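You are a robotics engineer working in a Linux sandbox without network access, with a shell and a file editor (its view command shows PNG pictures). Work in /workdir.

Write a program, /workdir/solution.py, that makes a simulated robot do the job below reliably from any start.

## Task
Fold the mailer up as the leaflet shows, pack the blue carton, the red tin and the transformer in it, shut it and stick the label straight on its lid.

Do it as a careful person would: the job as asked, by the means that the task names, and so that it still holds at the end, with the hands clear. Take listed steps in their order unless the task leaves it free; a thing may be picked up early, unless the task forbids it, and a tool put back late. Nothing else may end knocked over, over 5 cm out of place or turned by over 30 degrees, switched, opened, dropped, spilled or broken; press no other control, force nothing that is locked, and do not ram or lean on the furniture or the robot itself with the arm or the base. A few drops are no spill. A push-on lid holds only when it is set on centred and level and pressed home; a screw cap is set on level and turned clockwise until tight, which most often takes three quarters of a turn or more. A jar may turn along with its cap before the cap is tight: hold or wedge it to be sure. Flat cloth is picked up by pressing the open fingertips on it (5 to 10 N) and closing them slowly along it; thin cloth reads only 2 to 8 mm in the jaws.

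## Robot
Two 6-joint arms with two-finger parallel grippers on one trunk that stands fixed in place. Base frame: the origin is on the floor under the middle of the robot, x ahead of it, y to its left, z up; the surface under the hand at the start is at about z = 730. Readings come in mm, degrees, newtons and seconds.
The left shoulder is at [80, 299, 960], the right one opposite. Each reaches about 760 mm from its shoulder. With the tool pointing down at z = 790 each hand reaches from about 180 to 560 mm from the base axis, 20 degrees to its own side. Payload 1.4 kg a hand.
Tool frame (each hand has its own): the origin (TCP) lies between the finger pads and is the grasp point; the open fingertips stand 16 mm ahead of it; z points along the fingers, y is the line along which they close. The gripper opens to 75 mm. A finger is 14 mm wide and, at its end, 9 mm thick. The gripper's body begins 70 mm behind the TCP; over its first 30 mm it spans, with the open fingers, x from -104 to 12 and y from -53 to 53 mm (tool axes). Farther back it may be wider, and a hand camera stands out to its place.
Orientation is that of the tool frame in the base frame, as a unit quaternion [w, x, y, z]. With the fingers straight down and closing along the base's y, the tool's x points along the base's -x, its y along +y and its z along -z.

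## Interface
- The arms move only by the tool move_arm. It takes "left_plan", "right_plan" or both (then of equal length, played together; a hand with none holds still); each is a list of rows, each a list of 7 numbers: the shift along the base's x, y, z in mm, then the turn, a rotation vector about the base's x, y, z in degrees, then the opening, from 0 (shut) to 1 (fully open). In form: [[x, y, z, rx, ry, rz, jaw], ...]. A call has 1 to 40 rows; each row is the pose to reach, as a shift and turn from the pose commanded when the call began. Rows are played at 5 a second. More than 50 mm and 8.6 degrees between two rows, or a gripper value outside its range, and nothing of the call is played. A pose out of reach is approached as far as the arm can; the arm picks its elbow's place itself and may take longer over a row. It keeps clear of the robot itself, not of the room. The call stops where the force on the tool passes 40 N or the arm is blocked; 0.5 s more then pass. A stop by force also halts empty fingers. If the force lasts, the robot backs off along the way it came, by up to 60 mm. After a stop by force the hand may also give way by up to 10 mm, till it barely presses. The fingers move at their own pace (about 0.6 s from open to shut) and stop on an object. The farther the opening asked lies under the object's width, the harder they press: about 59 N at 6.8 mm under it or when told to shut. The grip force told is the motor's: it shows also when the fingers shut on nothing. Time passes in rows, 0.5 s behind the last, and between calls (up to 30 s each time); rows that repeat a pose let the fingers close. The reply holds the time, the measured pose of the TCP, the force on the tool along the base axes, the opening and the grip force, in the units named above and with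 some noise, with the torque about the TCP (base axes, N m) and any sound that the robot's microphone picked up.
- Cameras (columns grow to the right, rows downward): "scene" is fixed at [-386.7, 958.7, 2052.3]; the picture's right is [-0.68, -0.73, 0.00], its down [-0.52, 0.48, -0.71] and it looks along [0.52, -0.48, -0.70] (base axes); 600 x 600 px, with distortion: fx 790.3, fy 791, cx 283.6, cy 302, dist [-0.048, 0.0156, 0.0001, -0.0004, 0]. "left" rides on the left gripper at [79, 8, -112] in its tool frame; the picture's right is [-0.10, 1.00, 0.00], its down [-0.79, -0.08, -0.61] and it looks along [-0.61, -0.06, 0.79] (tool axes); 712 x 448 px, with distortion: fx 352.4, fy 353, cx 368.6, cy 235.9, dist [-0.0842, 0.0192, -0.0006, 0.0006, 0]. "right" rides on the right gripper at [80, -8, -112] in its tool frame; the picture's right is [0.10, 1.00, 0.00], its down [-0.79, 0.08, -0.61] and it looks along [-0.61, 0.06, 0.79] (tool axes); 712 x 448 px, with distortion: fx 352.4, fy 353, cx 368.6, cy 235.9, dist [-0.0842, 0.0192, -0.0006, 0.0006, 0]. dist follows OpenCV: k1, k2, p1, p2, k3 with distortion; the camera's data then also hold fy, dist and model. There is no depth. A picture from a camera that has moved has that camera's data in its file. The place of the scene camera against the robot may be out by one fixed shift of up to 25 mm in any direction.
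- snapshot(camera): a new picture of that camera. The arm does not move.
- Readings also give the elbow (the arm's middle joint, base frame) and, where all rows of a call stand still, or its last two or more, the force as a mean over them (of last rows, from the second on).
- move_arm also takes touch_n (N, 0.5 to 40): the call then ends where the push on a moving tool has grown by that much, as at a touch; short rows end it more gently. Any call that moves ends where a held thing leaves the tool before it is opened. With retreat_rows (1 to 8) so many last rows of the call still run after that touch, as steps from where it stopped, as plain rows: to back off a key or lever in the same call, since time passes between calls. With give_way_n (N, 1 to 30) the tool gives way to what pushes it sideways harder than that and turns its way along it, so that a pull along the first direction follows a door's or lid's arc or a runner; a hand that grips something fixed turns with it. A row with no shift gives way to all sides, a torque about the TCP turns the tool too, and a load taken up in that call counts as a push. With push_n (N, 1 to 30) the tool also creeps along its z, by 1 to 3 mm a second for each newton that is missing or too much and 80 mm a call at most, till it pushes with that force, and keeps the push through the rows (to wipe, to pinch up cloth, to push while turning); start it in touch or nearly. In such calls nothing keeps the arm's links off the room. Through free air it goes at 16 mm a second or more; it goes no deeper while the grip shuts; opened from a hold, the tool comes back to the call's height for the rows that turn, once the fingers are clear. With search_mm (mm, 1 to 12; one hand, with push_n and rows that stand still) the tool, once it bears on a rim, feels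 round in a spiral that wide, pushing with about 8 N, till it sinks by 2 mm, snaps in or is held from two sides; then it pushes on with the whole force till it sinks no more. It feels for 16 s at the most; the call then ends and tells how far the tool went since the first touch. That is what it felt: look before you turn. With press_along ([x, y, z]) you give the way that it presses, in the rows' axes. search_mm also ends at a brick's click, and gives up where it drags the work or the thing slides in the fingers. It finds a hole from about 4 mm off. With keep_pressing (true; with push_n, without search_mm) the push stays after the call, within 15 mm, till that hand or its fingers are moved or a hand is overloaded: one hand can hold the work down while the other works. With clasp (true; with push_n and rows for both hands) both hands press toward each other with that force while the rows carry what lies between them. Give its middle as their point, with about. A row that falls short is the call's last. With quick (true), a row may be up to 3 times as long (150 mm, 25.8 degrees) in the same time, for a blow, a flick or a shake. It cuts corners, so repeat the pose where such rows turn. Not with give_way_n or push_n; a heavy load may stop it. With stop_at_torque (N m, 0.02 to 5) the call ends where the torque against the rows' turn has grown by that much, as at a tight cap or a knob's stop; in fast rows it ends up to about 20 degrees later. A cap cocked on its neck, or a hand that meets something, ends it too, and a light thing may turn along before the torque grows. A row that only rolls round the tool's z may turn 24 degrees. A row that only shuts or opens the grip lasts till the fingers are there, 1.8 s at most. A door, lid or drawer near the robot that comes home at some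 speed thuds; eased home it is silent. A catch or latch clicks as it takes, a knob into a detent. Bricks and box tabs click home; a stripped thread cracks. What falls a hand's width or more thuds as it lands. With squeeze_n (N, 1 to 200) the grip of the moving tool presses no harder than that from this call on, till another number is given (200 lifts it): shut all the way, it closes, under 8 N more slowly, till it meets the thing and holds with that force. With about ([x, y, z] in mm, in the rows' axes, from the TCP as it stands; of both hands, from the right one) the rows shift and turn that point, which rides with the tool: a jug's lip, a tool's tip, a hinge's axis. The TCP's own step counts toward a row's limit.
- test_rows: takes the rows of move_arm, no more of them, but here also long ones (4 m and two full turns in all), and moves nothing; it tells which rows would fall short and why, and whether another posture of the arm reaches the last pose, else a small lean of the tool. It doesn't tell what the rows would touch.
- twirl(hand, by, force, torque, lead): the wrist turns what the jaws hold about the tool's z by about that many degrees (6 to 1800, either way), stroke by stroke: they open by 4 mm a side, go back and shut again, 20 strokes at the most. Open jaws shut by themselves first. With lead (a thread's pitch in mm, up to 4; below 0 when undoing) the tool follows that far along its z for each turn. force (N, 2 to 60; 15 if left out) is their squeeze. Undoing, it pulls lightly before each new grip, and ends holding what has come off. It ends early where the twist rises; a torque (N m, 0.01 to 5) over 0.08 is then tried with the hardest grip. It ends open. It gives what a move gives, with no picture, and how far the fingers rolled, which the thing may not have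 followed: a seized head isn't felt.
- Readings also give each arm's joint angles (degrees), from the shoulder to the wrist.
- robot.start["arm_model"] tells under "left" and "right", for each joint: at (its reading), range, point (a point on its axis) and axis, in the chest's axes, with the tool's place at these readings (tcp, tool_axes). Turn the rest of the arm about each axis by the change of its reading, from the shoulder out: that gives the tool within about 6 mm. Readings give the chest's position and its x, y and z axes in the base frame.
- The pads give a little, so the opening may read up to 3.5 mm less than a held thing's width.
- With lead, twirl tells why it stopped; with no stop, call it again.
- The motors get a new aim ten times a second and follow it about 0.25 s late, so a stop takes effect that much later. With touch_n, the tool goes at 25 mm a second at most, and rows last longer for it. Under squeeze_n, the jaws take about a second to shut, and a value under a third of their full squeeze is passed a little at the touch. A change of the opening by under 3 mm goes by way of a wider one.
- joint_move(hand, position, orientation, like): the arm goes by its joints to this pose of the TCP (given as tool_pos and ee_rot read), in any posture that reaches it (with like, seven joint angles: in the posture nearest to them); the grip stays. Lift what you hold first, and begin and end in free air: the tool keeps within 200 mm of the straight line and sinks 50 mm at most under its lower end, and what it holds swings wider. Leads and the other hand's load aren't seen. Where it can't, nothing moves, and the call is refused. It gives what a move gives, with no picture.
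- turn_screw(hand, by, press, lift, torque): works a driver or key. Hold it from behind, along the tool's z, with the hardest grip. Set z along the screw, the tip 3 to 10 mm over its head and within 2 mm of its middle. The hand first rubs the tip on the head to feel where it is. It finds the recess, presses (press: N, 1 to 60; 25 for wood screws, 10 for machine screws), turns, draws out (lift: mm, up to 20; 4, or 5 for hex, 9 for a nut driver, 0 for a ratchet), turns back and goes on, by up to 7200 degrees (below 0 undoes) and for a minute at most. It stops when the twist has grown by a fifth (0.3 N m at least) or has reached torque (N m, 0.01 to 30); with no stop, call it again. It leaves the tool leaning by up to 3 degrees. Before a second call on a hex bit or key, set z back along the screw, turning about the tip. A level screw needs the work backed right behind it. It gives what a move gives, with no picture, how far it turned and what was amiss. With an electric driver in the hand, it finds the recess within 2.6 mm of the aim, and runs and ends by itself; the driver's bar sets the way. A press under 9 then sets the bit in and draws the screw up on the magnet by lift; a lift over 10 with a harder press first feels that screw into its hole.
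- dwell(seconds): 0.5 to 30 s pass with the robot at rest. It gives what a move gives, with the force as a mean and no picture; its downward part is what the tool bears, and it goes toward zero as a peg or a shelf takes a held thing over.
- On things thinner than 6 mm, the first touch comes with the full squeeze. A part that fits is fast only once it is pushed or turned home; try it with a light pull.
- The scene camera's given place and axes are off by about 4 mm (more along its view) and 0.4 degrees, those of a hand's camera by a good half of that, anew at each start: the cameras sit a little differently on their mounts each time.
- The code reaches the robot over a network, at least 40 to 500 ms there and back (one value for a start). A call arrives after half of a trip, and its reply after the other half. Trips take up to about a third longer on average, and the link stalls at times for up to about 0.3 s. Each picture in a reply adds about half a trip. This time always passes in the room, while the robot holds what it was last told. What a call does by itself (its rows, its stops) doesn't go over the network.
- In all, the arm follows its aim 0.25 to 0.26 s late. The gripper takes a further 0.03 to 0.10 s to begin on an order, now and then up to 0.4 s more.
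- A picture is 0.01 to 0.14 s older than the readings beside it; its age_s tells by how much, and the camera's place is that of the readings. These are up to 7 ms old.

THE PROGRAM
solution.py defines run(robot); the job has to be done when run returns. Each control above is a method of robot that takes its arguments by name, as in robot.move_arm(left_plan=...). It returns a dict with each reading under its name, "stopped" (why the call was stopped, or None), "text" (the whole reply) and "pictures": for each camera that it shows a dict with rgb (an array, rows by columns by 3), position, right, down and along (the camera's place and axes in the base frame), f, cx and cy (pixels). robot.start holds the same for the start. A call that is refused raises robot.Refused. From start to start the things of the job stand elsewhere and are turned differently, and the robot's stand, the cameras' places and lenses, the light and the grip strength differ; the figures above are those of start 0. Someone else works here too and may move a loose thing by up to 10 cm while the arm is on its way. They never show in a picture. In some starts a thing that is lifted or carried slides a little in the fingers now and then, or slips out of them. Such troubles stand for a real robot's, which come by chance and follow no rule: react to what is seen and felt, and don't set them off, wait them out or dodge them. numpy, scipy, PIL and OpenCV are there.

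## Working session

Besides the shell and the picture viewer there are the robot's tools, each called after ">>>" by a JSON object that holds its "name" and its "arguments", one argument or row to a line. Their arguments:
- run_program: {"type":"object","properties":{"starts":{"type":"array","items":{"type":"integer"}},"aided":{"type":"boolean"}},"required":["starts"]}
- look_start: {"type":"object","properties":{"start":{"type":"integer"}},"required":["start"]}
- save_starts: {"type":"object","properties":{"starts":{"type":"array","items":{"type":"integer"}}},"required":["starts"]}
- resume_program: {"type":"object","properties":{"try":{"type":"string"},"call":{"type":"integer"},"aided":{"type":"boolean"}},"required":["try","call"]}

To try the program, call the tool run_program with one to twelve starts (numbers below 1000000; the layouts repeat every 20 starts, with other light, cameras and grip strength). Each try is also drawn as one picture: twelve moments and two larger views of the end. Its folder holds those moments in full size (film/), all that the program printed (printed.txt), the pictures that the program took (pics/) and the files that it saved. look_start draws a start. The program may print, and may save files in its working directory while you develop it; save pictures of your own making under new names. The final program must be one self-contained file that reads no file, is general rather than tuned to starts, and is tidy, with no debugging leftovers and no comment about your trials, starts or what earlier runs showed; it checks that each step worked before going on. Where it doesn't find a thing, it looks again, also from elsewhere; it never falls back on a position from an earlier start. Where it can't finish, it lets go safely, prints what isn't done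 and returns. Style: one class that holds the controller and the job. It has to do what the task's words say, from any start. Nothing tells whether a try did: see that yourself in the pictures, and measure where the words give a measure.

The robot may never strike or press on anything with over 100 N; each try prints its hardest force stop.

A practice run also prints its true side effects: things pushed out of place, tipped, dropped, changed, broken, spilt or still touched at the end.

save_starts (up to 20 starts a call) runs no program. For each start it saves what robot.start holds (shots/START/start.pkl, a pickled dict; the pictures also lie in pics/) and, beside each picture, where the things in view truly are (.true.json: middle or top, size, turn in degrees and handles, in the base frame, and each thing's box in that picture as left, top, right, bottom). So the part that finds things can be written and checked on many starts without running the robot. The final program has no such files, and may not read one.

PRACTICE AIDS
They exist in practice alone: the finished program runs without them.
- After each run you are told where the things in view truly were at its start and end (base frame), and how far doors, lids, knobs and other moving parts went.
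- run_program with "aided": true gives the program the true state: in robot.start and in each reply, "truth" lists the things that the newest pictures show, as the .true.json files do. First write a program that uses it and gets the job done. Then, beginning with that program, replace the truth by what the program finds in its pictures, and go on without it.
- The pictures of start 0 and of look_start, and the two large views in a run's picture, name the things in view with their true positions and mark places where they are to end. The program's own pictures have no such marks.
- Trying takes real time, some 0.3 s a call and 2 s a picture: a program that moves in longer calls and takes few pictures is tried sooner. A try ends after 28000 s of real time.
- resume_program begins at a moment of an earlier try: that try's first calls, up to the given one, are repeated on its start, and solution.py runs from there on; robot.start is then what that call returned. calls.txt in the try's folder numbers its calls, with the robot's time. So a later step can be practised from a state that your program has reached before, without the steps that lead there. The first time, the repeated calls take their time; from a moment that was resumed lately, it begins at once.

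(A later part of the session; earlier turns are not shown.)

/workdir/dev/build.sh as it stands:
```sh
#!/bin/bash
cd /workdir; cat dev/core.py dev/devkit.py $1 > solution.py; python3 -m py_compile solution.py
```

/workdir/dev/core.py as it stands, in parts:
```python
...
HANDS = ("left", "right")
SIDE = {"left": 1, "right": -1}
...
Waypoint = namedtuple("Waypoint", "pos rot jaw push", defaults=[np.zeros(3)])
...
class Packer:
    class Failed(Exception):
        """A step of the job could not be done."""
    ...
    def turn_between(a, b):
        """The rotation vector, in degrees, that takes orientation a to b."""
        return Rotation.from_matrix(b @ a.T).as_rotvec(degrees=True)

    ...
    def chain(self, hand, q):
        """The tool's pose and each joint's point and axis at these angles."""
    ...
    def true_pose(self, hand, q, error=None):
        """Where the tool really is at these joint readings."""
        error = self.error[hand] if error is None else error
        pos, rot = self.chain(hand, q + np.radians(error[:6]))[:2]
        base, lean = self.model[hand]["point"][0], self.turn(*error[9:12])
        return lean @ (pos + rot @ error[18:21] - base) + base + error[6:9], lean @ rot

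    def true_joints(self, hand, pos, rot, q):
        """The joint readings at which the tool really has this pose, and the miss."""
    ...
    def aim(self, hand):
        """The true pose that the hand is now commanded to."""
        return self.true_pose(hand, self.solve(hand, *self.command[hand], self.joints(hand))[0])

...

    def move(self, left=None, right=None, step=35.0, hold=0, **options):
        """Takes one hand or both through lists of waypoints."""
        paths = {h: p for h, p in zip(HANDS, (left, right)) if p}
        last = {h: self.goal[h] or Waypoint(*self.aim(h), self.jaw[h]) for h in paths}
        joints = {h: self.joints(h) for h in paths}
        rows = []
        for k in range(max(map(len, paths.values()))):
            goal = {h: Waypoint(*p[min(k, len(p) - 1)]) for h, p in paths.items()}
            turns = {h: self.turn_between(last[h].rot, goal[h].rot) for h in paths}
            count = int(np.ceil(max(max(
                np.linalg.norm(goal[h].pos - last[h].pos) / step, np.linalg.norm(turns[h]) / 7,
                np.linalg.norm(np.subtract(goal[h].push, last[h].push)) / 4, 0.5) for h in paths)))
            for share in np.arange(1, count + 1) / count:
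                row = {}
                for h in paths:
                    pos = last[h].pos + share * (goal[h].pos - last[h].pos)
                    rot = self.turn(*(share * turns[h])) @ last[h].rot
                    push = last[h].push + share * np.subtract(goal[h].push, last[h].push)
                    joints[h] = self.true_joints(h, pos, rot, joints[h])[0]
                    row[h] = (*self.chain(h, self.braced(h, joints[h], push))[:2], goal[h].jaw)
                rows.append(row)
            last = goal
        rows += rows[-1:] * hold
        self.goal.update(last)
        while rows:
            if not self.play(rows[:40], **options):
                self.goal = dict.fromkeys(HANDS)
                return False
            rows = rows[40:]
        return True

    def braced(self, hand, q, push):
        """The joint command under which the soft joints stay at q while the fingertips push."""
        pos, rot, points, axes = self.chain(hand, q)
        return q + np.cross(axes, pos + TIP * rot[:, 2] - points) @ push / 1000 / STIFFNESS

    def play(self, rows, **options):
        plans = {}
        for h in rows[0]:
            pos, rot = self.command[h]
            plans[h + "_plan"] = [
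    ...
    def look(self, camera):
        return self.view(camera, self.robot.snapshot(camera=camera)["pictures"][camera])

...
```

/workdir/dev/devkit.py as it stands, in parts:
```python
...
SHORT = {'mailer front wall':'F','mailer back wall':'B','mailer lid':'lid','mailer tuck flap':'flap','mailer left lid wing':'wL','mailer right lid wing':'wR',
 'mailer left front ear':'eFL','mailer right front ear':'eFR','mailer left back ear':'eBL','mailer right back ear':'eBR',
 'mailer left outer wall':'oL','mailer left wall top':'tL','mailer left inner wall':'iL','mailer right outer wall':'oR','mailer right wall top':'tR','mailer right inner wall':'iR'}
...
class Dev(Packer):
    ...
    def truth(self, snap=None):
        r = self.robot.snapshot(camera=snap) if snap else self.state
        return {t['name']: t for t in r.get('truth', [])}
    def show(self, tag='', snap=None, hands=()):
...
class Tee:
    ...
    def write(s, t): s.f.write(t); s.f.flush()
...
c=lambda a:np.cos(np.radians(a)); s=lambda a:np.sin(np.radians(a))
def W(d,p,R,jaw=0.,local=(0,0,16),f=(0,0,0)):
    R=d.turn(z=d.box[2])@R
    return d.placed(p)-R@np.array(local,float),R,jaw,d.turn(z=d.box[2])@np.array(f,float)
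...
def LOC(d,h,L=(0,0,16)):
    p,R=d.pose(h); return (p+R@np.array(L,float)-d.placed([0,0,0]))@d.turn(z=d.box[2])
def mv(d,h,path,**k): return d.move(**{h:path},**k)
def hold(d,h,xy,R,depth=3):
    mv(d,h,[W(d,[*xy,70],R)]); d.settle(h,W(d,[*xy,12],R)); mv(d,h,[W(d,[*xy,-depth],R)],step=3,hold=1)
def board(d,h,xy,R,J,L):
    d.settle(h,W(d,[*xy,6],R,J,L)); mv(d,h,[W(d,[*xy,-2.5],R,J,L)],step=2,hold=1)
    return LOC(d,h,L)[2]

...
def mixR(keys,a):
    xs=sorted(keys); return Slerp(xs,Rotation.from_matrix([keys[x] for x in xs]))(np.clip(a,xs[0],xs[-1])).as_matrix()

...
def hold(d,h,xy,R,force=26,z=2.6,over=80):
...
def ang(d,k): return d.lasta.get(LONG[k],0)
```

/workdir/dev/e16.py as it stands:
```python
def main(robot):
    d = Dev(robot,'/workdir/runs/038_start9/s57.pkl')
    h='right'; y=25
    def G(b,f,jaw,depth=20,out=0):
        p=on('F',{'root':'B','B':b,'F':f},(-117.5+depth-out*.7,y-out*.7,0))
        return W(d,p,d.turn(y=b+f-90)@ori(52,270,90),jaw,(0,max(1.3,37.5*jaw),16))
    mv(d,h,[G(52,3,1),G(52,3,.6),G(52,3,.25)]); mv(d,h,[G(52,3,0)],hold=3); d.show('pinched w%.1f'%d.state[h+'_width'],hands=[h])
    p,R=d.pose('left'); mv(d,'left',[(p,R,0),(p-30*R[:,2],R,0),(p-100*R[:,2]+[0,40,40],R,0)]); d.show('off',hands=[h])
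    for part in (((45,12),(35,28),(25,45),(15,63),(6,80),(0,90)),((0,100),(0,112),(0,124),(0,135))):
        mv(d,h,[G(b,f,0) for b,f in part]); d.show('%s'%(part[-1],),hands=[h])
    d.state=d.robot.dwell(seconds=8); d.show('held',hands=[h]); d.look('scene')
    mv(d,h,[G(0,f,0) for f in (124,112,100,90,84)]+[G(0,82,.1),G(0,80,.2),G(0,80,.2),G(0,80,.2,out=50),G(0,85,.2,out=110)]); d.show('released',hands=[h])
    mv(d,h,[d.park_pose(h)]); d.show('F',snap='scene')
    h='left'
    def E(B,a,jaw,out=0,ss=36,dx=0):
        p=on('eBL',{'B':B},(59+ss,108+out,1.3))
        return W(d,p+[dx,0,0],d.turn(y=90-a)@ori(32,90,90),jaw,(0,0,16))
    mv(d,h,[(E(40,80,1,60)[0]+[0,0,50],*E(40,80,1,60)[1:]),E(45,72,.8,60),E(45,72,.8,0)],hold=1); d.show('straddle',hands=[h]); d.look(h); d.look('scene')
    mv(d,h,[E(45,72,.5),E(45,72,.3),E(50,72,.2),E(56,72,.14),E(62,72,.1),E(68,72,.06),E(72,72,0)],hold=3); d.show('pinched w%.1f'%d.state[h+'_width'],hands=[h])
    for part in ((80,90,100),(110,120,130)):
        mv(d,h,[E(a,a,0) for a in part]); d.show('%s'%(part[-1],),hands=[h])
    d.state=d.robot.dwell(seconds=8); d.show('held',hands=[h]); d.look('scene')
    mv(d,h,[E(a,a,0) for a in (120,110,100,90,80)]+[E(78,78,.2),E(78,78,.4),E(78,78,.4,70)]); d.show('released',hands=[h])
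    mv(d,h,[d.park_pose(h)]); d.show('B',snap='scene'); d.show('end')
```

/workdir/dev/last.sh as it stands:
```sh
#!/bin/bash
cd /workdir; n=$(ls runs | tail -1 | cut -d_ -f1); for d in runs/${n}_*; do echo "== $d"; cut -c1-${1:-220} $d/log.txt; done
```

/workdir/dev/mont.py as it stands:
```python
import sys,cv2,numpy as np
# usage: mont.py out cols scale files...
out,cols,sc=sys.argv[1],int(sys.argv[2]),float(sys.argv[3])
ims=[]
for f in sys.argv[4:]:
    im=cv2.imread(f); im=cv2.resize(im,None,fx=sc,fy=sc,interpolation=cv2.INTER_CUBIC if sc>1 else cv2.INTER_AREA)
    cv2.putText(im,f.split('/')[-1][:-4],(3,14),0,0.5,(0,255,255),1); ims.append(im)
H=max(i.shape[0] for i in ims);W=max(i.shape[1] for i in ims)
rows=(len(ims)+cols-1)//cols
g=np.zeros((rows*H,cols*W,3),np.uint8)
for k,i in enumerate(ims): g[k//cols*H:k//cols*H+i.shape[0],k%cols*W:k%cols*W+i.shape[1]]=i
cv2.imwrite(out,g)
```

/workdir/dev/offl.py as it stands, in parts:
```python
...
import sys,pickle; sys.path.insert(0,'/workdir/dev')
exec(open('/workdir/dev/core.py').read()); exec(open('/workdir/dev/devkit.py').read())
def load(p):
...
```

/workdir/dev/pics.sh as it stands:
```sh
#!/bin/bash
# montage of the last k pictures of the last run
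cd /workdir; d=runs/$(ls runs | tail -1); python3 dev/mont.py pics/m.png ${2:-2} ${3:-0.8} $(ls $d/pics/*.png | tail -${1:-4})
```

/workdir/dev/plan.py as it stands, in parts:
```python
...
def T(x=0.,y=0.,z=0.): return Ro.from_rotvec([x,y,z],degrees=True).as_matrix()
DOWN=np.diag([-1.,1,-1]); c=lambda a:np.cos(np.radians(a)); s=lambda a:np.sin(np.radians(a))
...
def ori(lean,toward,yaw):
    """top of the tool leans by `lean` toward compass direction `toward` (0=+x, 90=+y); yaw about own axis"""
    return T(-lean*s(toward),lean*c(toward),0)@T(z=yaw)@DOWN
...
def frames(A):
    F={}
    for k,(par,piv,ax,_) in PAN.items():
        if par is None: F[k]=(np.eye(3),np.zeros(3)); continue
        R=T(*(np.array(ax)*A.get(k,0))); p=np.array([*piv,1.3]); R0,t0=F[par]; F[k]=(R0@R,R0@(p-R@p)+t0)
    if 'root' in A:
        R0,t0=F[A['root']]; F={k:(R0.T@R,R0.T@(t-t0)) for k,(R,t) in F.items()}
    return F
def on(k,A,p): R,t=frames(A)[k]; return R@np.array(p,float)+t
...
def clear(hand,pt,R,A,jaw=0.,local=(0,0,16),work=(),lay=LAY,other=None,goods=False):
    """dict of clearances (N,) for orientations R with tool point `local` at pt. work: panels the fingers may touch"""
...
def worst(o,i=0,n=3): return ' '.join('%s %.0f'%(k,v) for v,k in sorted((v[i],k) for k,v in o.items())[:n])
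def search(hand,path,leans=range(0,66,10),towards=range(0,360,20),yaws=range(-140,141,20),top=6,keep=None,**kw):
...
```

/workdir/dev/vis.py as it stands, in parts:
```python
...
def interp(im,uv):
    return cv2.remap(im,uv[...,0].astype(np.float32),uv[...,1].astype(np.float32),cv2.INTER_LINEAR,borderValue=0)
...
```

```bash
cd /workdir; python3 - <<'E'
s=open('dev/core.py').read()
a=s.index("    def move(self"); b=s.index("    def braced")
s=s[:a]+'''    def move(self, left=None, right=None, step=35.0, hold=0, **options):
        """Takes one hand or both through lists of waypoints; tells whether they got to the end."""
        paths = {h: p for h, p in zip(HANDS, (left, right)) if p}
        last = {h: self.goal[h] or Waypoint(*self.aim(h), self.jaw[h]) for h in paths}
        joints = {h: self.joints(h) for h in paths}
        rows = []
        for k in range(max(map(len, paths.values()))):
            goal = {h: Waypoint(*p[min(k, len(p) - 1)]) for h, p in paths.items()}
            swings = {h: self.swing(h, last[h], goal[h], joints[h]) for h in paths}
            count = int(np.ceil(max(max(
                np.linalg.norm(goal[h].pos - last[h].pos) / step, swings[h][0] / 7,
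                np.linalg.norm(np.subtract(goal[h].push, last[h].push)) / 4, 0.5) for h in paths)))
            for share in np.arange(1, count + 1) / count:
                row = {}
                for h in paths:
                    pos = last[h].pos + share * (goal[h].pos - last[h].pos)
                    push = last[h].push + share * np.subtract(goal[h].push, last[h].push)
                    joints[h], miss = self.true_joints(h, pos, swings[h][1](share), joints[h])
                    if miss > 15:
                        raise self.Failed(f"the {h} hand cannot reach {np.round(pos)}")
                    row[h] = (*self.chain(h, self.braced(h, joints[h], push))[:2], goal[h].jaw)
                rows.append(row)
            last = goal
        rows += rows[-1:] * hold
        self.goal.update(last)
        while rows:
            if not self.play(rows[:40], **options):
                self.goal = dict.fromkeys(HANDS)
                return False
            rows = rows[40:]
        return True

    def swing(self, hand, start, goal, q):
        """How far the tool turns between two waypoints, and its orientation on the way.

        A wide turn follows the joints, so that the wrist takes the way round that it can."""
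        turn = self.turn_between(start.rot, goal.rot)
        if np.linalg.norm(turn) < 60:
            return np.linalg.norm(turn), lambda share: self.turn(*(share * turn)) @ start.rot
        end = self.true_joints(hand, goal.pos, goal.rot, self.model[hand]["at"])[0]

        def between(share):
            return self.true_pose(hand, q + share * (end - q))[1] if share < 1 else goal.rot

        return 10 * max(np.linalg.norm(self.turn_between(between(k / 10), between((k + 1) / 10)))
                        for k in range(10)), between

'''+s[b:]
open('dev/core.py','w').write(s)
s=open('dev/e16.py').read()
a=s.index("    h='right'"); b=s.index("    h='left'")
s=s[:a].replace('038_start9/s57','040_start9/s66')+s[b:]
open('dev/e17.py','w').write(s)
E
ls runs/040_start9/*.pkl
```

```text
runs/040_start9/s59.pkl
runs/040_start9/s60.pkl
runs/040_start9/s61.pkl
runs/040_start9/s62.pkl
runs/040_start9/s63.pkl
runs/040_start9/s65.pkl
runs/040_start9/s68.pkl
runs/040_start9/s71.pkl
runs/040_start9/s72.pkl
```

```bash
cd /workdir; sed -i "s/s66/s65/; s/    h='left'/    mv(d,'right',[d.park_pose('right')]); h='left'/" dev/e17.py; dev/build.sh dev/e17.py
```

```text
(no output)
```

>>> {"name": "resume_program", "arguments": {
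  "try": "040_start9",
  "call": 65,
  "aided": true
}}

```text
start 9: the program ran to its end; ended at 147 s after 12 calls; force stops 0; side effects: none; picture: runs/041_start9/film.png
truly, at the start (base frame, mm): mailer middle [324.0, 65.0, 742.0], turned -90.0 degrees; blue carton middle [545.0, 303.0, 752.0], turned 91.0 degrees; mailer inside top [328.0, 65.0, 744.0], turned -90.0 degrees; red tin middle [370.0, 329.0, 751.0], turned -144.0 degrees; transformer middle [545.0, 369.0, 752.0], turned 177.0 degrees; label middle [492.0, -210.0, 816.0], turned -90.0 degrees; mailer right front ear middle [237.0, -51.0, 742.0], turned to -0.0 degrees (shut 90.0, open 0.0); mailer right outer wall middle [324.0, -58.0, 742.0], turned to 0.0 degrees (shut 90.0, open 0.0); mailer right wall top middle [324.0, -90.0, 742.0], turned to -0.0 degrees (shut 90.0, open 0.0); mailer right inner wall middle [324.0, -122.0, 742.0], turned to -0.0 degrees (shut 90.0, open 0.0); mailer left inner wall middle [324.0, 252.0, 742.0], turned to -0.0 degrees (shut 90.0, open 0.0); mailer front wall middle [236.0, 65.0, 742.0], turned to 0.0 degrees (shut 90.0, open 0.0); mailer left wall top middle [324.0, 220.0, 742.0], turned to -0.0 degrees (shut 90.0, open 0.0); mailer right back ear middle [411.0, -51.0, 742.0], turned to 0.0 degrees (shut 90.0, open 0.0); mailer left outer wall middle [324.0, 187.0, 742.0], turned to 0.0 degrees (shut 90.0, open 0.0); packing board middle [394.0, 65.0, 735.0], turned -90.0 degrees
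truly, at the end (base frame, mm): mailer middle [331.0, 56.0, 742.0], turned -87.0 degrees; blue carton middle [545.0, 303.0, 752.0], turned 91.0 degrees; mailer inside top [335.0, 57.0, 744.0], turned -87.0 degrees; transformer middle [545.0, 369.0, 752.0], turned 177.0 degrees; label middle [492.0, -210.0, 816.0], turned -90.0 degrees; mailer left inner wall middle [322.0, 243.0, 744.0], turned to -0.0 degrees (shut 90.0, open 0.0); mailer left lid wing middle [418.0, 164.0, 854.0], turned to 0.6 degrees (shut 90.0, open 0.0); mailer right inner wall middle [341.0, -130.0, 743.0], turned to -0.0 degrees (shut 90.0, open 0.0); mailer left wall top middle [323.0, 211.0, 743.0], turned to 0.9 degrees (shut 90.0, open 0.0); mailer left front ear middle [260.0, 169.0, 770.0], turned to -0.1 degrees (shut 90.0, open 0.0); mailer right front ear middle [272.0, -63.0, 769.0], turned to -1.3 degrees (shut 90.0, open 0.0); mailer right wall top middle [339.0, -98.0, 743.0], turned to -0.0 degrees (shut 90.0, open 0.0); mailer right lid wing middle [428.0, -42.0, 854.0], turned to 0.7 degrees (shut 90.0, open 0.0); mailer left outer wall middle [325.0, 179.0, 743.0], turned to 0.5 degrees (shut 90.0, open 0.0); mailer left back ear middle [393.0, 176.0, 769.0], turned to -1.2 degrees (shut 90.0, open 0.0); mailer right outer wall middle [337.0, -66.0, 743.0], turned to 0.4 degrees (shut 90.0, open 0.0)
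truly, parts that move: mailer right front ear turns from 90 (shut) to 0 (open) degrees: -0 at the start, -6.4 to -0 on the way, -1.3 at the end; mailer right outer wall turns from 90 (shut) to 0 (open) degrees: 0 at the start, 0 to 1.1 on the way, 0.4 at the end; mailer right wall top turns from 90 (shut) to 0 (open) degrees: -0 at the start, -0 to -0 on the way, -0 at the end; mailer right inner wall turns from 90 (shut) to 0 (open) degrees: -0 at the start, -0 to -0 on the way, -0 at the end; mailer left inner wall turns from 90 (shut) to 0 (open) degrees: -0 at the start, -0 to -0 on the way, -0 at the end; mailer front wall turns from 90 (shut) to 0 (open) degrees: 0 at the start, 0 to 132.4 on the way, 77.6 at the end; mailer left wall top turns from 90 (shut) to 0 (open) degrees: -0 at the start, -0 to 1 on the way, 0.9 at the end; mailer right back ear turns from 90 (shut) to 0 (open) degrees: 0 at the start, 0 to 0 on the way, 0 at the end
```

```bash
cd /workdir; dev/last.sh; dev/pics.sh 4 2 0.8
```

```text
== runs/041_start9
straddle #67 M(327,63,742) y0 t0  l err[ 1.8 -0.6  0.8] F[ 1.9  0.5 -1.5]
pinched w4.7 #70 M(320,60,744) y3 t1 B=62.5 lid=-0.6 eBL=-2.9 l err[ 0.9  1.1 -3.2] F[3.5 1.  0.7]
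100 #71 M(330,57,746) y4 t2 B=98.4 lid=1.5 oL=2.3 l err[ 1.5  3.4 -6. ] F[-1.3  4.6  7.4]
130 #72 M(330,56,747) y3 t3 B=129 tL=1 l err[ 4.   5.3 -5.5] F[-4.4  0.2  8.6]
held #73 M(331,57,746) y2 t2  l err[ 2.9  5.  -5.2] F[-1.9  0.4  5.9]
released #75 M(331,56,742) y3 t0 B=72.9 eBL=-1.2 oL=0.5 l err[-0.4 -0.4 -2.4] F[-3.1 -0.5  1.2]
B #77 wR=0.7 oR=0.4
end #77 
real 60 s
```

View /workdir/pics/m.png

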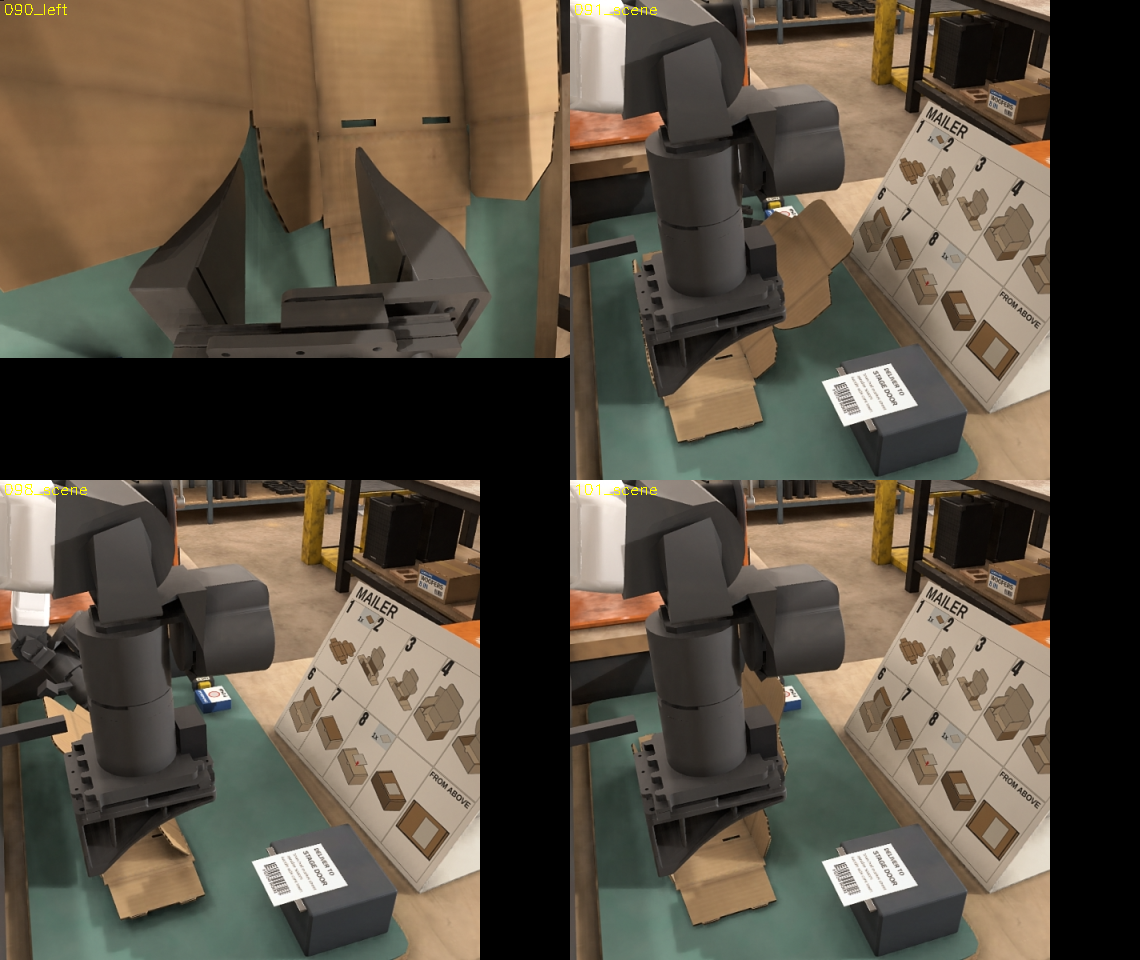

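```bash
cd /workdir
cat >> dev/plan.py <<'E'
def earpt(e,A,psi,r=42,ss=22,n=8):
    g=1 if e[2]=='L' else -1; sx=-1 if e[1]=='F' else 1
    return on(e,{**A,e:psi},(sx*(59+ss),g*(90+r),-n))
E
cat > dev/p8.py <<'E'
from plan import *
A={'F':78,'B':73}
print('holder L'); 
for hp in ((0,45,5),(-15,45,5)): search('left',[(hp,A),(hp,{'F':85,'B':85})],leans=range(15,51,5),towards=range(80,181,10),yaws=range(-120,121,15),top=3,goods=True)
for h,k,gs in (('right','R',((52,270,90),(50,260,90),(55,260,80))),('left','L',((48,90,-90),(28,90,75),(30,100,70)))):
  for g in gs:
    for w in 'FB':
        e='e'+w+k; out=[]
        for psi in (-10,10,40,90,130,160):
            o=clear(h,earpt(e,A,psi),ori(*g),{**A,e:psi},local=(0,0,12),goods=True); o.pop(e); out.append(worst(o,n=1))
        print(e,g,out)
E
cd dev; python3 p8.py
```

```text
holder L
   (15, 120, -120) flap 14 F 15 floor 15
   (15, 140, -105) F 14 eFL 15 floor 15
   (15, 160, -90) F 13 floor 15 flap 17
   (15, 160, -90) floor 15 F 15 eFL 23
   (15, 170, -75) floor 15 F 15 flap 24
   (15, 150, -90) floor 15 F 16 eFL 19
eFR (52, 270, 90) ['board 17', 'board 20', 'board 24', 'board 29', 'board 28', 'F 17']
eBR (52, 270, 90) ['wR -2', 'wR 2', 'wR 7', 'wR 17', 'wR 5', 'wR -11']
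eFR (50, 260, 90) ['shelf 5', 'joint 16', 'joint 24', 'joint 35', 'F 26', 'F 10']
eBR (50, 260, 90) ['wR -5', 'wR 5', 'wR 23', 'wR 31', 'wR 19', 'wR 0']
eFR (55, 260, 80) ['shelf 7', 'board 11', 'board 16', 'board 20', 'board 19', 'F 10']
eBR (55, 260, 80) ['wR 5', 'board 10', 'board 17', 'board 23', 'wR 17', 'wR -0']
eFL (48, 90, -90) ['joint -16', 'joint -15', 'joint -8', 'joint 7', 'joint 21', 'F 17']
eBL (48, 90, -90) ['wL -10', 'wL -4', 'joint 4', 'joint 13', 'wL 6', 'wL -13']
eFL (28, 90, 75) ['shelf 22', 'oL 28', 'goods 29', 'oL 36', 'wL 31', 'F 20']
eBL (28, 90, 75) ['goods 8', 'goods 17', 'wL 14', 'wL 13', 'wL -2', 'wL -14']
eFL (30, 100, 70) ['shelf 14', 'oL 27', 'goods 31', 'oL 36', 'F 26', 'F 16']
eBL (30, 100, 70) ['goods 9', 'goods 16', 'wL 17', 'wL 20', 'wL 3', 'wL -12']
```

```bash
cd /workdir; cat >> dev/plan.py <<'E'
def rollpose(g,o,phi,fwd=16,x0=0,u=None,gap=0):
    """pose of the rolling hand: returns point, R, jaw, local, angles"""
    k='L' if g>0 else 'R'; A={'o'+k:o,'t'+k:phi/2,'i'+k:phi/2}; tot=o+phi
    u=np.interp(tot,[90,135,240,270],[57,47,45,38]) if u is None else u
    lam=np.interp(tot,[0,45,115,165,200,240,270],[2,15,30,35,17,5,0])
    R=T(y=-fwd)@T(x=-g*lam)@DOWN
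    tip=on('i'+k,A,(x0,g*(158.5+u),-4.5))
    w=np.interp(tot,[110,150],[0,1])*np.clip(((94.3+gap-g*tip[1])-3.75*c(lam)+np.interp(tot,[150,175],[12,0]))/c(lam),0,75)
    return tip,R,w/75,(0,-g*(w/2+3.75),12),A
ROLL=[(3,2),(8,5),(16,10),(28,18),(42,26),(56,35),(70,45),(78,55),(84,65),(88,75),(90,90),(90,110),(90,130),(90,150),(90,165),(90,180)]
E
cat > dev/p8.py <<'E'
from plan import *
for g,h,oh,k in ((-1,'right','left','R'),(1,'left','right','L')):
    A0={'F':78,'B':76,'eF'+k:87,'eB'+k:87}
    if g>0: A0.update(F=82,B=82,oR=90,tR=90,iR=90,eFR=90,eBR=90)
    for o,phi in ROLL[::2]+ROLL[-1:]:
        p,R,J,L,A=rollpose(g,o,phi); r=clear(h,p,R,{**A0,**A},J,L,goods=True); r.pop('i'+k); print(o,phi,p,'%.2f'%J,worst(r))
    path=[]
    hp=(0,-45*g,5)
    for o,phi in ((90,90),(90,130),(90,180)):
        p,R,J,L,A=rollpose(g,o,phi); path.append((hp,{**A0,**A},{'other':(h,p-R@np.array(L)+R@[0,0,16],R,J)}))
    search(oh,path,leans=range(15,51,5),towards=range(80,181,10) if g<0 else range(180,281,10),yaws=range(-120,121,15),top=3,goods=True)
E
cd dev; python3 p8.py
```

```text
3 2 [   0.  -215.7    4. ] 0.00 shelf 14 boardf 20 wR 41
16 10 [   0.  -209.5   39.7] 0.00 shelf 17 wR 49 boardf 55
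42 26 [   0.  -167.2   96.9] 0.00 shelf 56 tR 58 joint 62
70 45 [  0.  -96.2 112.3] 0.01 wR 45 tR 47 flap 47
84 65 [  0.  -58.9  94.8] 0.69 tR 11 oR 11 wR 17
90 90 [  0.  -41.9  70.5] 0.74 oR 5 eBR 6 wR 8
90 130 [  0.  -48.2  38. ] 0.58 oR 6 eBR 7 wR 10
90 165 [  0.  -69.7  22.1] 0.28 oR 6 eBR 7 eFR 7
90 180 [  0.  -80.2  21.8] 0.14 oR 6 eBR 7 eFR 7
   (20, 120, 75) floor 15 F 16 eFL 17
   (30, 100, -105) floor 14 F 16 arm 17
   (35, 110, -60) floor 14 lid 16 F 17
3 2 [  0.  215.7   4. ] 0.00 goods 8 shelf 14 boardf 20
16 10 [  0.  209.5  39.7] 0.00 shelf 17 goods 25 wL 43
42 26 [  0.  167.2  96.9] 0.00 wL 53 joint 56 shelf 56
70 45 [  0.   96.2 112.3] 0.01 flap 30 wL 33 lid 38
84 65 [ 0.  58.9 94.8] 0.69 wL 9 tL 11 oL 11
90 90 [ 0.  41.9 70.5] 0.74 wL -8 flap 3 lid 4
90 130 [ 0.  48.2 38. ] 0.58 wL -4 lid 0 flap 1
90 165 [ 0.  69.7 22.1] 0.28 flap -8 wL -2 lid -1
90 180 [ 0.  80.2 21.8] 0.14 flap -9 lid -1 wL -1
   (30, 240, 75) arm 8 iR 9 F 9
   (30, 260, 90) iR 7 tR 8 oR 10
   (25, 250, 90) arm 7 tR 11 iR 12
```

```bash
cd /workdir; cat >> dev/devkit.py <<'E'
from plan import earpt,rollpose,ROLL
def sync(d,cam='left'):
    T=d.truth(cam); m=T['mailer']; d.box=np.array([*m['centre'][:2],m['yaw']+90.]); d.goal=dict.fromkeys(HANDS)
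    d.lasta.update({k:T[k]['now'] for k in SHORT if k in T})
def AA(d): return {v:d.lasta.get(k,0) for k,v in SHORT.items()}
def fold_ear(d,h,e,top=160):
    A={'F':ang(d,'F'),'B':ang(d,'B')}; g=SIDE[h]; back=e[1]=='B'
    K={('right',0):{0:ori(52,270,90),160:ori(52,270,90)},('right',1):{10:ori(56,266,85),70:ori(52,252,85)},
       ('left',0):{0:ori(28,90,75),160:ori(28,90,75)},('left',1):{40:ori(28,90,75),130:ori(32,130,70)}}[h,back]
    def P(psi,k=1,r=42,up=0):
        Rf=frames({**A,e:psi})[e][0]
        return W(d,earpt(e,A,psi,r=r)+[0,0,up],mixR(K,psi),0,(0,0,12),k*np.interp(psi,[0,30,160],[0,1.2,3.3])*Rf[:,2])
    mv(d,h,[P(-12,0,90,70),P(-12,0,80),P(-12,0,44)]); d.show('at',hands=[h])
    for part in ((0,15,30,45,60,75,90),range(100,top+1,12)):
        mv(d,h,[P(a) for a in part],hold=1); d.show('%s %d'%(e,part[-1]),hands=[h])
    mv(d,h,[P(140,.5),P(120,.2),P(100,0),P(80,0),P(60,0),P(40,0,50,10)]); d.show('rel',hands=[h])
def roll(d,h):
    g=SIDE[h]
    def P(o,phi,k=1,gap=0,jaw=None):
        fwd=np.interp(o+phi,[0,120],[16,22 if g>0 else 18]); p,R,J,L,A=rollpose(g,o,phi,fwd=fwd,gap=gap)
        tot=o+phi; n=frames(A)['iL' if g>0 else 'iR'][0][:,2]
        f=np.array([0,-g*np.interp(tot,[0,40,90,140],[5,4,2,0]),0])+n*np.interp(tot,[60,120,150,175],[0,2,2,0])
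        return W(d,p-[0,0,np.interp(tot,[0,30,70,110],[2,5,6,0])],R,J if jaw is None else jaw,L,f*k)
    R=d.turn(y=-16)@d.turn(x=-2*g)@DOWN; L=(7,-7.5*g,16)
    S=lambda y,z,f=0:W(d,[0,g*y,z],R,0,L,(0,-g*f,0))
    mv(d,h,[S(200,110),S(222,60)]); z0=board(d,h,(0,222*g),R,0,L)
    mv(d,h,[S(222,z0-1),S(215,z0-1,5),S(215,z0-1,5)]+[S(93+122.6*c(a),z0+122.6*s(a)-a/8,5) for a in (2,5,10,16)],step=10); d.show('first',hands=[h])
    mv(d,h,[S(214,15,3),S(220,4),S(223,2),S(223,z0-2.5)],hold=1); d.show('down')
    mv(d,h,[S(221,z0-1),S(215,z0-1,5)]+[S(93+122.6*c(a),z0+122.6*s(a)-1.5,5) for a in (2,5,10)],step=10)
    for part in (ROLL[2:5],ROLL[5:7],ROLL[7:9],ROLL[9:11],ROLL[11:13],ROLL[13:15]):
        mv(d,h,[P(*q) for q in part],step=12); d.show('%s'%(part[-1],),hands=[h])
        if part[-1][1] in (90,): d.look('scene'); d.look('left' if g<0 else 'right')
    mv(d,h,[P(90,180),P(90,180,jaw=0)],hold=4); d.show('squeezed w%.1f'%d.state[h+'_width'],hands=[h])
    p,R,J,f=P(90,180,jaw=.45); mv(d,h,[(p,R,J),(p,R,J),(p-90*R[:,2],R,J)]); d.show('off')
E
cat > dev/e18.py <<'E'
def main(robot):
    d = Dev(robot,'/workdir/runs/041_start9/s77.pkl'); sync(d); print(d.box,AA(d))
    hold(d,'left',(0,45),ori(20,120,70),over=130); d.show('held',hands=['left'])
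    for e in ('eFR','eBR'): fold_ear(d,'right',e)
    d.look('left'); d.look('right')
    roll(d,'right'); d.look('left'); d.look('right')
E
dev/build.sh dev/e18.py
```

```text
(no output)
```

>>> {"name": "resume_program", "arguments": {
  "try": "041_start9",
  "call": 77,
  "aided": true
}}

```text
start 9: the program ran to its end; ended at 154 s after 2 calls; force stops 1, the hardest at 45 N; side effects: spares box is still touched; picture: runs/042_start9/film.png
truly, at the start (base frame, mm): mailer middle [324.0, 65.0, 742.0], turned -90.0 degrees; blue carton middle [545.0, 303.0, 752.0], turned 91.0 degrees; mailer inside top [328.0, 65.0, 744.0], turned -90.0 degrees; red tin middle [370.0, 329.0, 751.0], turned -144.0 degrees; transformer middle [545.0, 369.0, 752.0], turned 177.0 degrees; label middle [492.0, -210.0, 816.0], turned -90.0 degrees; mailer right front ear middle [237.0, -51.0, 742.0], turned to -0.0 degrees (shut 90.0, open 0.0); mailer right outer wall middle [324.0, -58.0, 742.0], turned to 0.0 degrees (shut 90.0, open 0.0); mailer right wall top middle [324.0, -90.0, 742.0], turned to -0.0 degrees (shut 90.0, open 0.0); mailer right inner wall middle [324.0, -122.0, 742.0], turned to -0.0 degrees (shut 90.0, open 0.0); mailer left inner wall middle [324.0, 252.0, 742.0], turned to -0.0 degrees (shut 90.0, open 0.0); mailer front wall middle [236.0, 65.0, 742.0], turned to 0.0 degrees (shut 90.0, open 0.0); mailer left wall top middle [324.0, 220.0, 742.0], turned to -0.0 degrees (shut 90.0, open 0.0); mailer right back ear middle [411.0, -51.0, 742.0], turned to 0.0 degrees (shut 90.0, open 0.0); mailer left outer wall middle [324.0, 187.0, 742.0], turned to 0.0 degrees (shut 90.0, open 0.0); packing board middle [394.0, 65.0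, 735.0], turned -90.0 degrees
truly, at the end (base frame, mm): mailer middle [334.0, 56.0, 742.0], turned -87.0 degrees; blue carton middle [545.0, 303.0, 752.0], turned 91.0 degrees; mailer inside top [338.0, 56.0, 744.0], turned -87.0 degrees; red tin middle [370.0, 329.0, 751.0], turned -144.0 degrees; transformer middle [545.0, 369.0, 752.0], turned 177.0 degrees; label middle [492.0, -210.0, 816.0], turned -90.0 degrees; packing board middle [394.0, 65.0, 735.0], turned -90.0 degrees; mailer front wall middle [269.0, 52.0, 771.0], turned to 77.5 degrees (shut 90.0, open 0.0); mailer left outer wall middle [328.0, 178.0, 743.0], turned to 0.5 degrees (shut 90.0, open 0.0); mailer back wall middle [402.0, 59.0, 770.0], turned to 72.1 degrees (shut 90.0, open 0.0); mailer left front ear middle [263.0, 168.0, 770.0], turned to -0.1 degrees (shut 90.0, open 0.0); mailer left back ear middle [396.0, 175.0, 769.0], turned to -1.2 degrees (shut 90.0, open 0.0); mailer left wall top middle [326.0, 210.0, 743.0], turned to 1.0 degrees (shut 90.0, open 0.0); mailer lid middle [427.0, 61.0, 853.0], turned to 0.9 degrees (shut 90.0, open 0.0); mailer left inner wall middle [324.0, 242.0, 744.0], turned to 0.0 degrees (shut 90.0, open 0.0); mailer left lid wing middle [422.0, 164.0, 854.0], turned to 0.6 degrees (shut 90.0, open 0.0)
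truly, parts that move: mailer right front ear turns from 90 (shut) to 0 (open) degrees: -0 at the start, -1.5 to -0 on the way, -1.2 at the end; mailer right outer wall turns from 90 (shut) to 0 (open) degrees: 0 at the start, 0 to 0.6 on the way, 0.6 at the end; mailer right wall top turns from 90 (shut) to 0 (open) degrees: -0 at the start, -0 to -0 on the way, -0 at the end; mailer right inner wall turns from 90 (shut) to 0 (open) degrees: -0 at the start, -0 to -0 on the way, -0 at the end; mailer left inner wall turns from 90 (shut) to 0 (open) degrees: -0 at the start, -0 to -0 on the way, 0 at the end; mailer front wall turns from 90 (shut) to 0 (open) degrees: 0 at the start, 0 to 77.9 on the way, 77.5 at the end; mailer left wall top turns from 90 (shut) to 0 (open) degrees: -0 at the start, -0 to 1.1 on the way, 1 at the end; mailer right back ear turns from 90 (shut) to 0 (open) degrees: 0 at the start, 0 to 0 on the way, 0 at the end
```

```bash
cd /workdir; dev/last.sh; dev/pics.sh 6 3 0.7
```

```text
== runs/042_start9
[333.  58.   3.] {'F': 77.8, 'B': 72.9, 'lid': 1.5, 'flap': 0, 'wL': 0.6, 'wR': 0.7, 'eFL': -0.1, 'eFR': -1.2, 'eBL': -1.2, 'eBR': 0.8, 'oL': 0.6, 'tL': 1.0, 'iL': 0.0, 'oR': 0.4, 'tR': -0.0, 'iR': -0.0}
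   ! 153.6 stops so far: 1, the hardest at 45 N | stopped in row 28 (left hand): the force on the tool passed its limit at 45 N (the readings are from after the stop); the commanded pose is now the measured one
ABORT #79 M(334,56,742) y3 t0 B=72.1 l err[-2.1  1.1 -4.9] F[0.3 1.3 3.9] r err[0. 0. 0.] F[-0.5  1.2 -0.4]
ution.py", line 650, in main
    hold(d,'left',(0,45),ori(20,120,70),over=130); d.show('held',hands=['left'])
  File "solution.py", line 607, in hold
    mv(d,h,[P(over),P(z+20),P(z+12),P(z+5),P(z+2),P(z-1),P(z-2,(0,0,-6)),P(z-2-force*.15,(*side,-force))],hold=1)
  File "solution.py", line 519, in mv
    def mv(d,h,path,**k): return d.move(**{h:path},**k)
  File "solution.py", line 172, in move
    if not self.play(rows[:40], **options):
  File "solution.py", line 598, in play2
    ok=_play(self,rows,**o)
  File "solution.py", line 476, in play
    if not ok and getattr(self,'strict',True) and 'touch_n' not in o: self.show('ABORT', hands=HANDS); raise RuntimeError('stop')
RuntimeError: stop

real 12 s
```

```bash
cd /workdir; cat >> dev/devkit.py <<'E'
def hold(d,h,xy,R,force=22,z=2.6,over=80):
    L=min(((x,y,16) for x in(-6,7) for y in(-7.5,7.5)),key=lambda p:(R@p)[2])
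    P=lambda z,f=0:W(d,[*xy,z],R,0,L,(0,0,-f))
    mv(d,h,[P(over),P(z+20),P(z+12),P(z+5),P(z+2),P(z-1),P(z-2,force*.7)],hold=1); depth=2
    for _ in range(4):
        f=d.state[h+'_wrist_force'][2]; print('  hold',LOC(d,h,L),d.state[h+'_wrist_force'])
        if f>force-4: break
        depth+=(force-f)/5; mv(d,h,[P(z-depth,force*.7)],step=2,hold=1)
E
dev/build.sh dev/e18.py
```

```text
(no output)
```

>>> {"name": "resume_program", "arguments": {
  "try": "041_start9",
  "call": 77,
  "aided": true
}}

```text
start 9: the program ran to its end; ended at 163 s after 6 calls; force stops 1, the hardest at 40 N; side effects: spares box is still touched; spares box front is still touched; picture: runs/043_start9/film.png
truly, at the start (base frame, mm): mailer middle [324.0, 65.0, 742.0], turned -90.0 degrees; blue carton middle [545.0, 303.0, 752.0], turned 91.0 degrees; mailer inside top [328.0, 65.0, 744.0], turned -90.0 degrees; red tin middle [370.0, 329.0, 751.0], turned -144.0 degrees; transformer middle [545.0, 369.0, 752.0], turned 177.0 degrees; label middle [492.0, -210.0, 816.0], turned -90.0 degrees; mailer right front ear middle [237.0, -51.0, 742.0], turned to -0.0 degrees (shut 90.0, open 0.0); mailer right outer wall middle [324.0, -58.0, 742.0], turned to 0.0 degrees (shut 90.0, open 0.0); mailer right wall top middle [324.0, -90.0, 742.0], turned to -0.0 degrees (shut 90.0, open 0.0); mailer right inner wall middle [324.0, -122.0, 742.0], turned to -0.0 degrees (shut 90.0, open 0.0); mailer left inner wall middle [324.0, 252.0, 742.0], turned to -0.0 degrees (shut 90.0, open 0.0); mailer front wall middle [236.0, 65.0, 742.0], turned to 0.0 degrees (shut 90.0, open 0.0); mailer left wall top middle [324.0, 220.0, 742.0], turned to -0.0 degrees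 (shut 90.0, open 0.0); mailer right back ear middle [411.0, -51.0, 742.0], turned to 0.0 degrees (shut 90.0, open 0.0); mailer left outer wall middle [324.0, 187.0, 742.0], turned to 0.0 degrees (shut 90.0, open 0.0); packing board middle [394.0, 65.0, 735.0], turned -90.0 degrees
truly, at the end (base frame, mm): mailer middle [344.0, 56.0, 742.0], turned -82.0 degrees; blue carton middle [545.0, 303.0, 752.0], turned 91.0 degrees; mailer inside top [348.0, 57.0, 744.0], turned -82.0 degrees; red tin middle [370.0, 329.0, 751.0], turned -144.0 degrees; transformer middle [545.0, 369.0, 752.0], turned 177.0 degrees; label middle [492.0, -210.0, 816.0], turned -90.0 degrees; mailer right front ear middle [308.0, -66.0, 770.0], turned to 5.2 degrees (shut 90.0, open 0.0); mailer front wall middle [289.0, 48.0, 771.0], turned to 97.8 degrees (shut 90.0, open 0.0); packing board middle [394.0, 65.0, 735.0], turned -90.0 degrees; mailer left outer wall middle [326.0, 177.0, 743.0], turned to 0.3 degrees (shut 90.0, open 0.0); mailer back wall middle [412.0, 66.0, 770.0], turned to 70.3 degrees (shut 90.0, open 0.0); mailer left front ear middle [272.0, 163.0, 770.0], turned to -0.4 degrees (shut 90.0, open 0.0); mailer right outer wall middle [361.0, -65.0, 743.0], turned to 0.0 degrees (shut 90.0, open 0.0); mailer left back ear middle [395.0, 181.0, 768.0], turned to -1.2 degrees (shut 90.0, open 0.0); mailer left wall top middle [322.0, 209.0, 743.0], turned to 0.9 degrees (shut 90.0, open 0.0); mailer right wall top middle [366.0, -97.0, 743.0], turned to 1.2 degrees (shut 90.0, open 0.0)
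truly, parts that move: mailer right front ear turns from 90 (shut) to 0 (open) degrees: -0 at the start, -1.2 to 17.1 on the way, 5.2 at the end; mailer right outer wall turns from 90 (shut) to 0 (open) degrees: 0 at the start, -4.2 to 0.2 on the way, 0 at the end; mailer right wall top turns from 90 (shut) to 0 (open) degrees: -0 at the start, -0 to 3.2 on the way, 1.2 at the end; mailer right inner wall turns from 90 (shut) to 0 (open) degrees: -0 at the start, -0 to -0 on the way, 0 at the end; mailer left inner wall turns from 90 (shut) to 0 (open) degrees: -0 at the start, -0 to -0 on the way, 0 at the end; mailer front wall turns from 90 (shut) to 0 (open) degrees: 0 at the start, 0 to 108.3 on the way, 97.8 at the end; mailer left wall top turns from 90 (shut) to 0 (open) degrees: -0 at the start, -0 to 1 on the way, 0.9 at the end; mailer right back ear turns from 90 (shut) to 0 (open) degrees: 0 at the start, 0 to 0 on the way, 0 at the end
```

```bash
cd /workdir; dev/last.sh; dev/pics.sh 6 3 0.7
```

```text
== runs/043_start9
[333.  58.   3.] {'F': 77.8, 'B': 72.9, 'lid': 1.5, 'flap': 0, 'wL': 0.6, 'wR': 0.7, 'eFL': -0.1, 'eFR': -1.2, 'eBL': -1.2, 'eBR': 0.8, 'oL': 0.6, 'tL': 1.0, 'iL': 0.0, 'oR': 0.4, 'tR': -0.0, 'iR': -0.0}
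  hold [-0.3 47.8 -0.7] [-3.3, 4.6, 22.1]
held #79 M(333,58,742) y3 t0  l err[ 0.3 -2.8  1.4] F[-3.3  4.6 22.1]
at #80 M(333,57,742) y3 t0  r err[ 1.2  0.3 -0.4] F[-0.9 -1.   0.8]
eFR 90 #81 M(333,57,744) y3 t1 F=108 eFR=17.1 oL=1.4 oR=-4.2 tR=3.2 r err[29.3 12.6  9.3] F[-6.8 -9.4  3.2]
eFR 160 #82 eFR=15 oR=-3.4 r err[24.3  7.2  6.4] F[-2.7 -2.7  0.7]
   ! 163.0 stops so far: 1, the hardest at 40 N | stopped in row 3 (left hand): the force on the tool passed its limit at 40 N (the readings are from after the stop); the commanded pose is now the measured one
ABORT #83 M(344,56,742) y8 t0 F=97.8 B=70.3 eFR=5.2 oL=0.3 oR=0 tR=1.2 l err[-6.5  2.7 -2.5] F[-0.7  0.2  1.6] r err[ 16.9 -67.4   8.4] F[ 0.2 -0.7  3.3]
07, in run
    try: main(robot)
  File "solution.py", line 659, in main
    for e in ('eFR','eBR'): fold_ear(d,'right',e)
  File "solution.py", line 629, in fold_ear
    mv(d,h,[P(140,.5),P(120,.2),P(100,0),P(80,0),P(60,0),P(40,0,50,10)]); d.show('rel',hands=[h])
  File "solution.py", line 519, in mv
    def mv(d,h,path,**k): return d.move(**{h:path},**k)
  File "solution.py", line 172, in move
    if not self.play(rows[:40], **options):
  File "solution.py", line 598, in play2
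    ok=_play(self,rows,**o)
  File "solution.py", line 476, in play
    if not ok and getattr(self,'strict',True) and 'touch_n' not in o: self.show('ABORT', hands=HANDS); raise RuntimeError('stop')
RuntimeError: stop

real 24 s
```

```bash
cd /workdir
cat >> dev/plan.py <<'E'
def earpose(e,A,psi,r=46,ss=15):
    g=1 if e[2]=='L' else -1; back=e[1]=='B'; sx=1 if back else -1
    pitch=np.interp(psi,[30,80,150],[8,0,-20 if g>0 else -14]) if back else np.interp(psi,[30,90],[-10,-4])
    R=T(y=pitch)@(ori(26,90,np.interp(psi,[40,130],[88,70])) if g>0 else ori(51,270,90))
    w=np.interp(psi,[55,90],[30,0])
    return earpt(e,A,psi,r=np.interp(psi,[30,90],[r,r-3]),ss=ss,n=4.5),R,w/75,(5 if g>0 else -4,-sx*(w/2+3.75),14)
E
cat > dev/p8.py <<'E'
from plan import *
A={'F':78,'B':75}
for h,k in (('right','R'),('left','L')):
    for w in 'FB':
        e='e'+w+k; out=[]
        for psi in (-12,10,40,70,100,130,160):
            p,R,J,L=earpose(e,A,psi)
            o=clear(h,p,R,{**A,e:psi,**({'eF'+k:87} if w=='B' else {})},J,L,goods=True); o.pop(e); out.append(worst(o,n=2))
        print(e,out)
E
cd dev; python3 p8.py
```

```text
eFR ['board 14 joint 17', 'board 18 oR 20', 'board 22 oR 24', 'board 24 oR 27', 'board 23 oR 28', 'board 22 iR 24', 'F 15 iR 16']
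eBR ['wR 5 feeder 12', 'wR 8 board 17', 'wR 9 board 22', 'eFR 22 wR 23', 'wR 21 eFR 22', 'wR 18 eFR 20', 'wR 2 iR 15']
eFL ['joint 20 boardf 22', 'oL 22 tL 22', 'tL 26 oL 27', 'oL 30 boardf 33', 'oL 31 floor 31', 'F 24 wL 26', 'F 19 floor 26']
eBL ['goods 9 wL 13', 'goods 13 oL 22', 'goods 20 tL 27', 'wL 20 eFL 25', 'wL 19 eFL 23', 'wL 12 eFL 20', 'wL -2 eFL 13']
```

```bash
cd /workdir; cat >> dev/devkit.py <<'E'
from plan import earpose
def fold_ear(d,h,e,top=160):
    A={'F':ang(d,'F'),'B':ang(d,'B')}; g=SIDE[h]
    def P(psi,k=1,r=46,up=0,jaw=None):
        Rf=frames({**A,e:psi})[e][0]; p,R,J,L=earpose(e,A,psi,r)
        return W(d,p+[0,0,up],R,J if jaw is None else jaw,L,k*np.interp(psi,[0,20,160],[0,1.5,2.5])*Rf[:,2])
    mv(d,h,[P(-8,0,90,70),P(-8,0,80),P(-10,0)]); d.show('at',hands=[h])
    for part in ((0,10,20),(32,45),(60,75,90),range(100,top+1,12)):
        mv(d,h,[P(a) for a in part],hold=1); d.show('%s %d'%(e,part[-1]),hands=[h])
        if ang(d,e)<part[-1]-35: d.look('left'); d.look('right'); d.look('scene'); raise RuntimeError('jam')
    mv(d,h,[P(140,.5),P(120,.2),P(100,0),P(80,0,jaw=0),P(60,0,jaw=0),P(40,0,50,10,jaw=0)]); d.show('rel',hands=[h])
E
dev/build.sh dev/e18.py
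```

```text
(no output)
```

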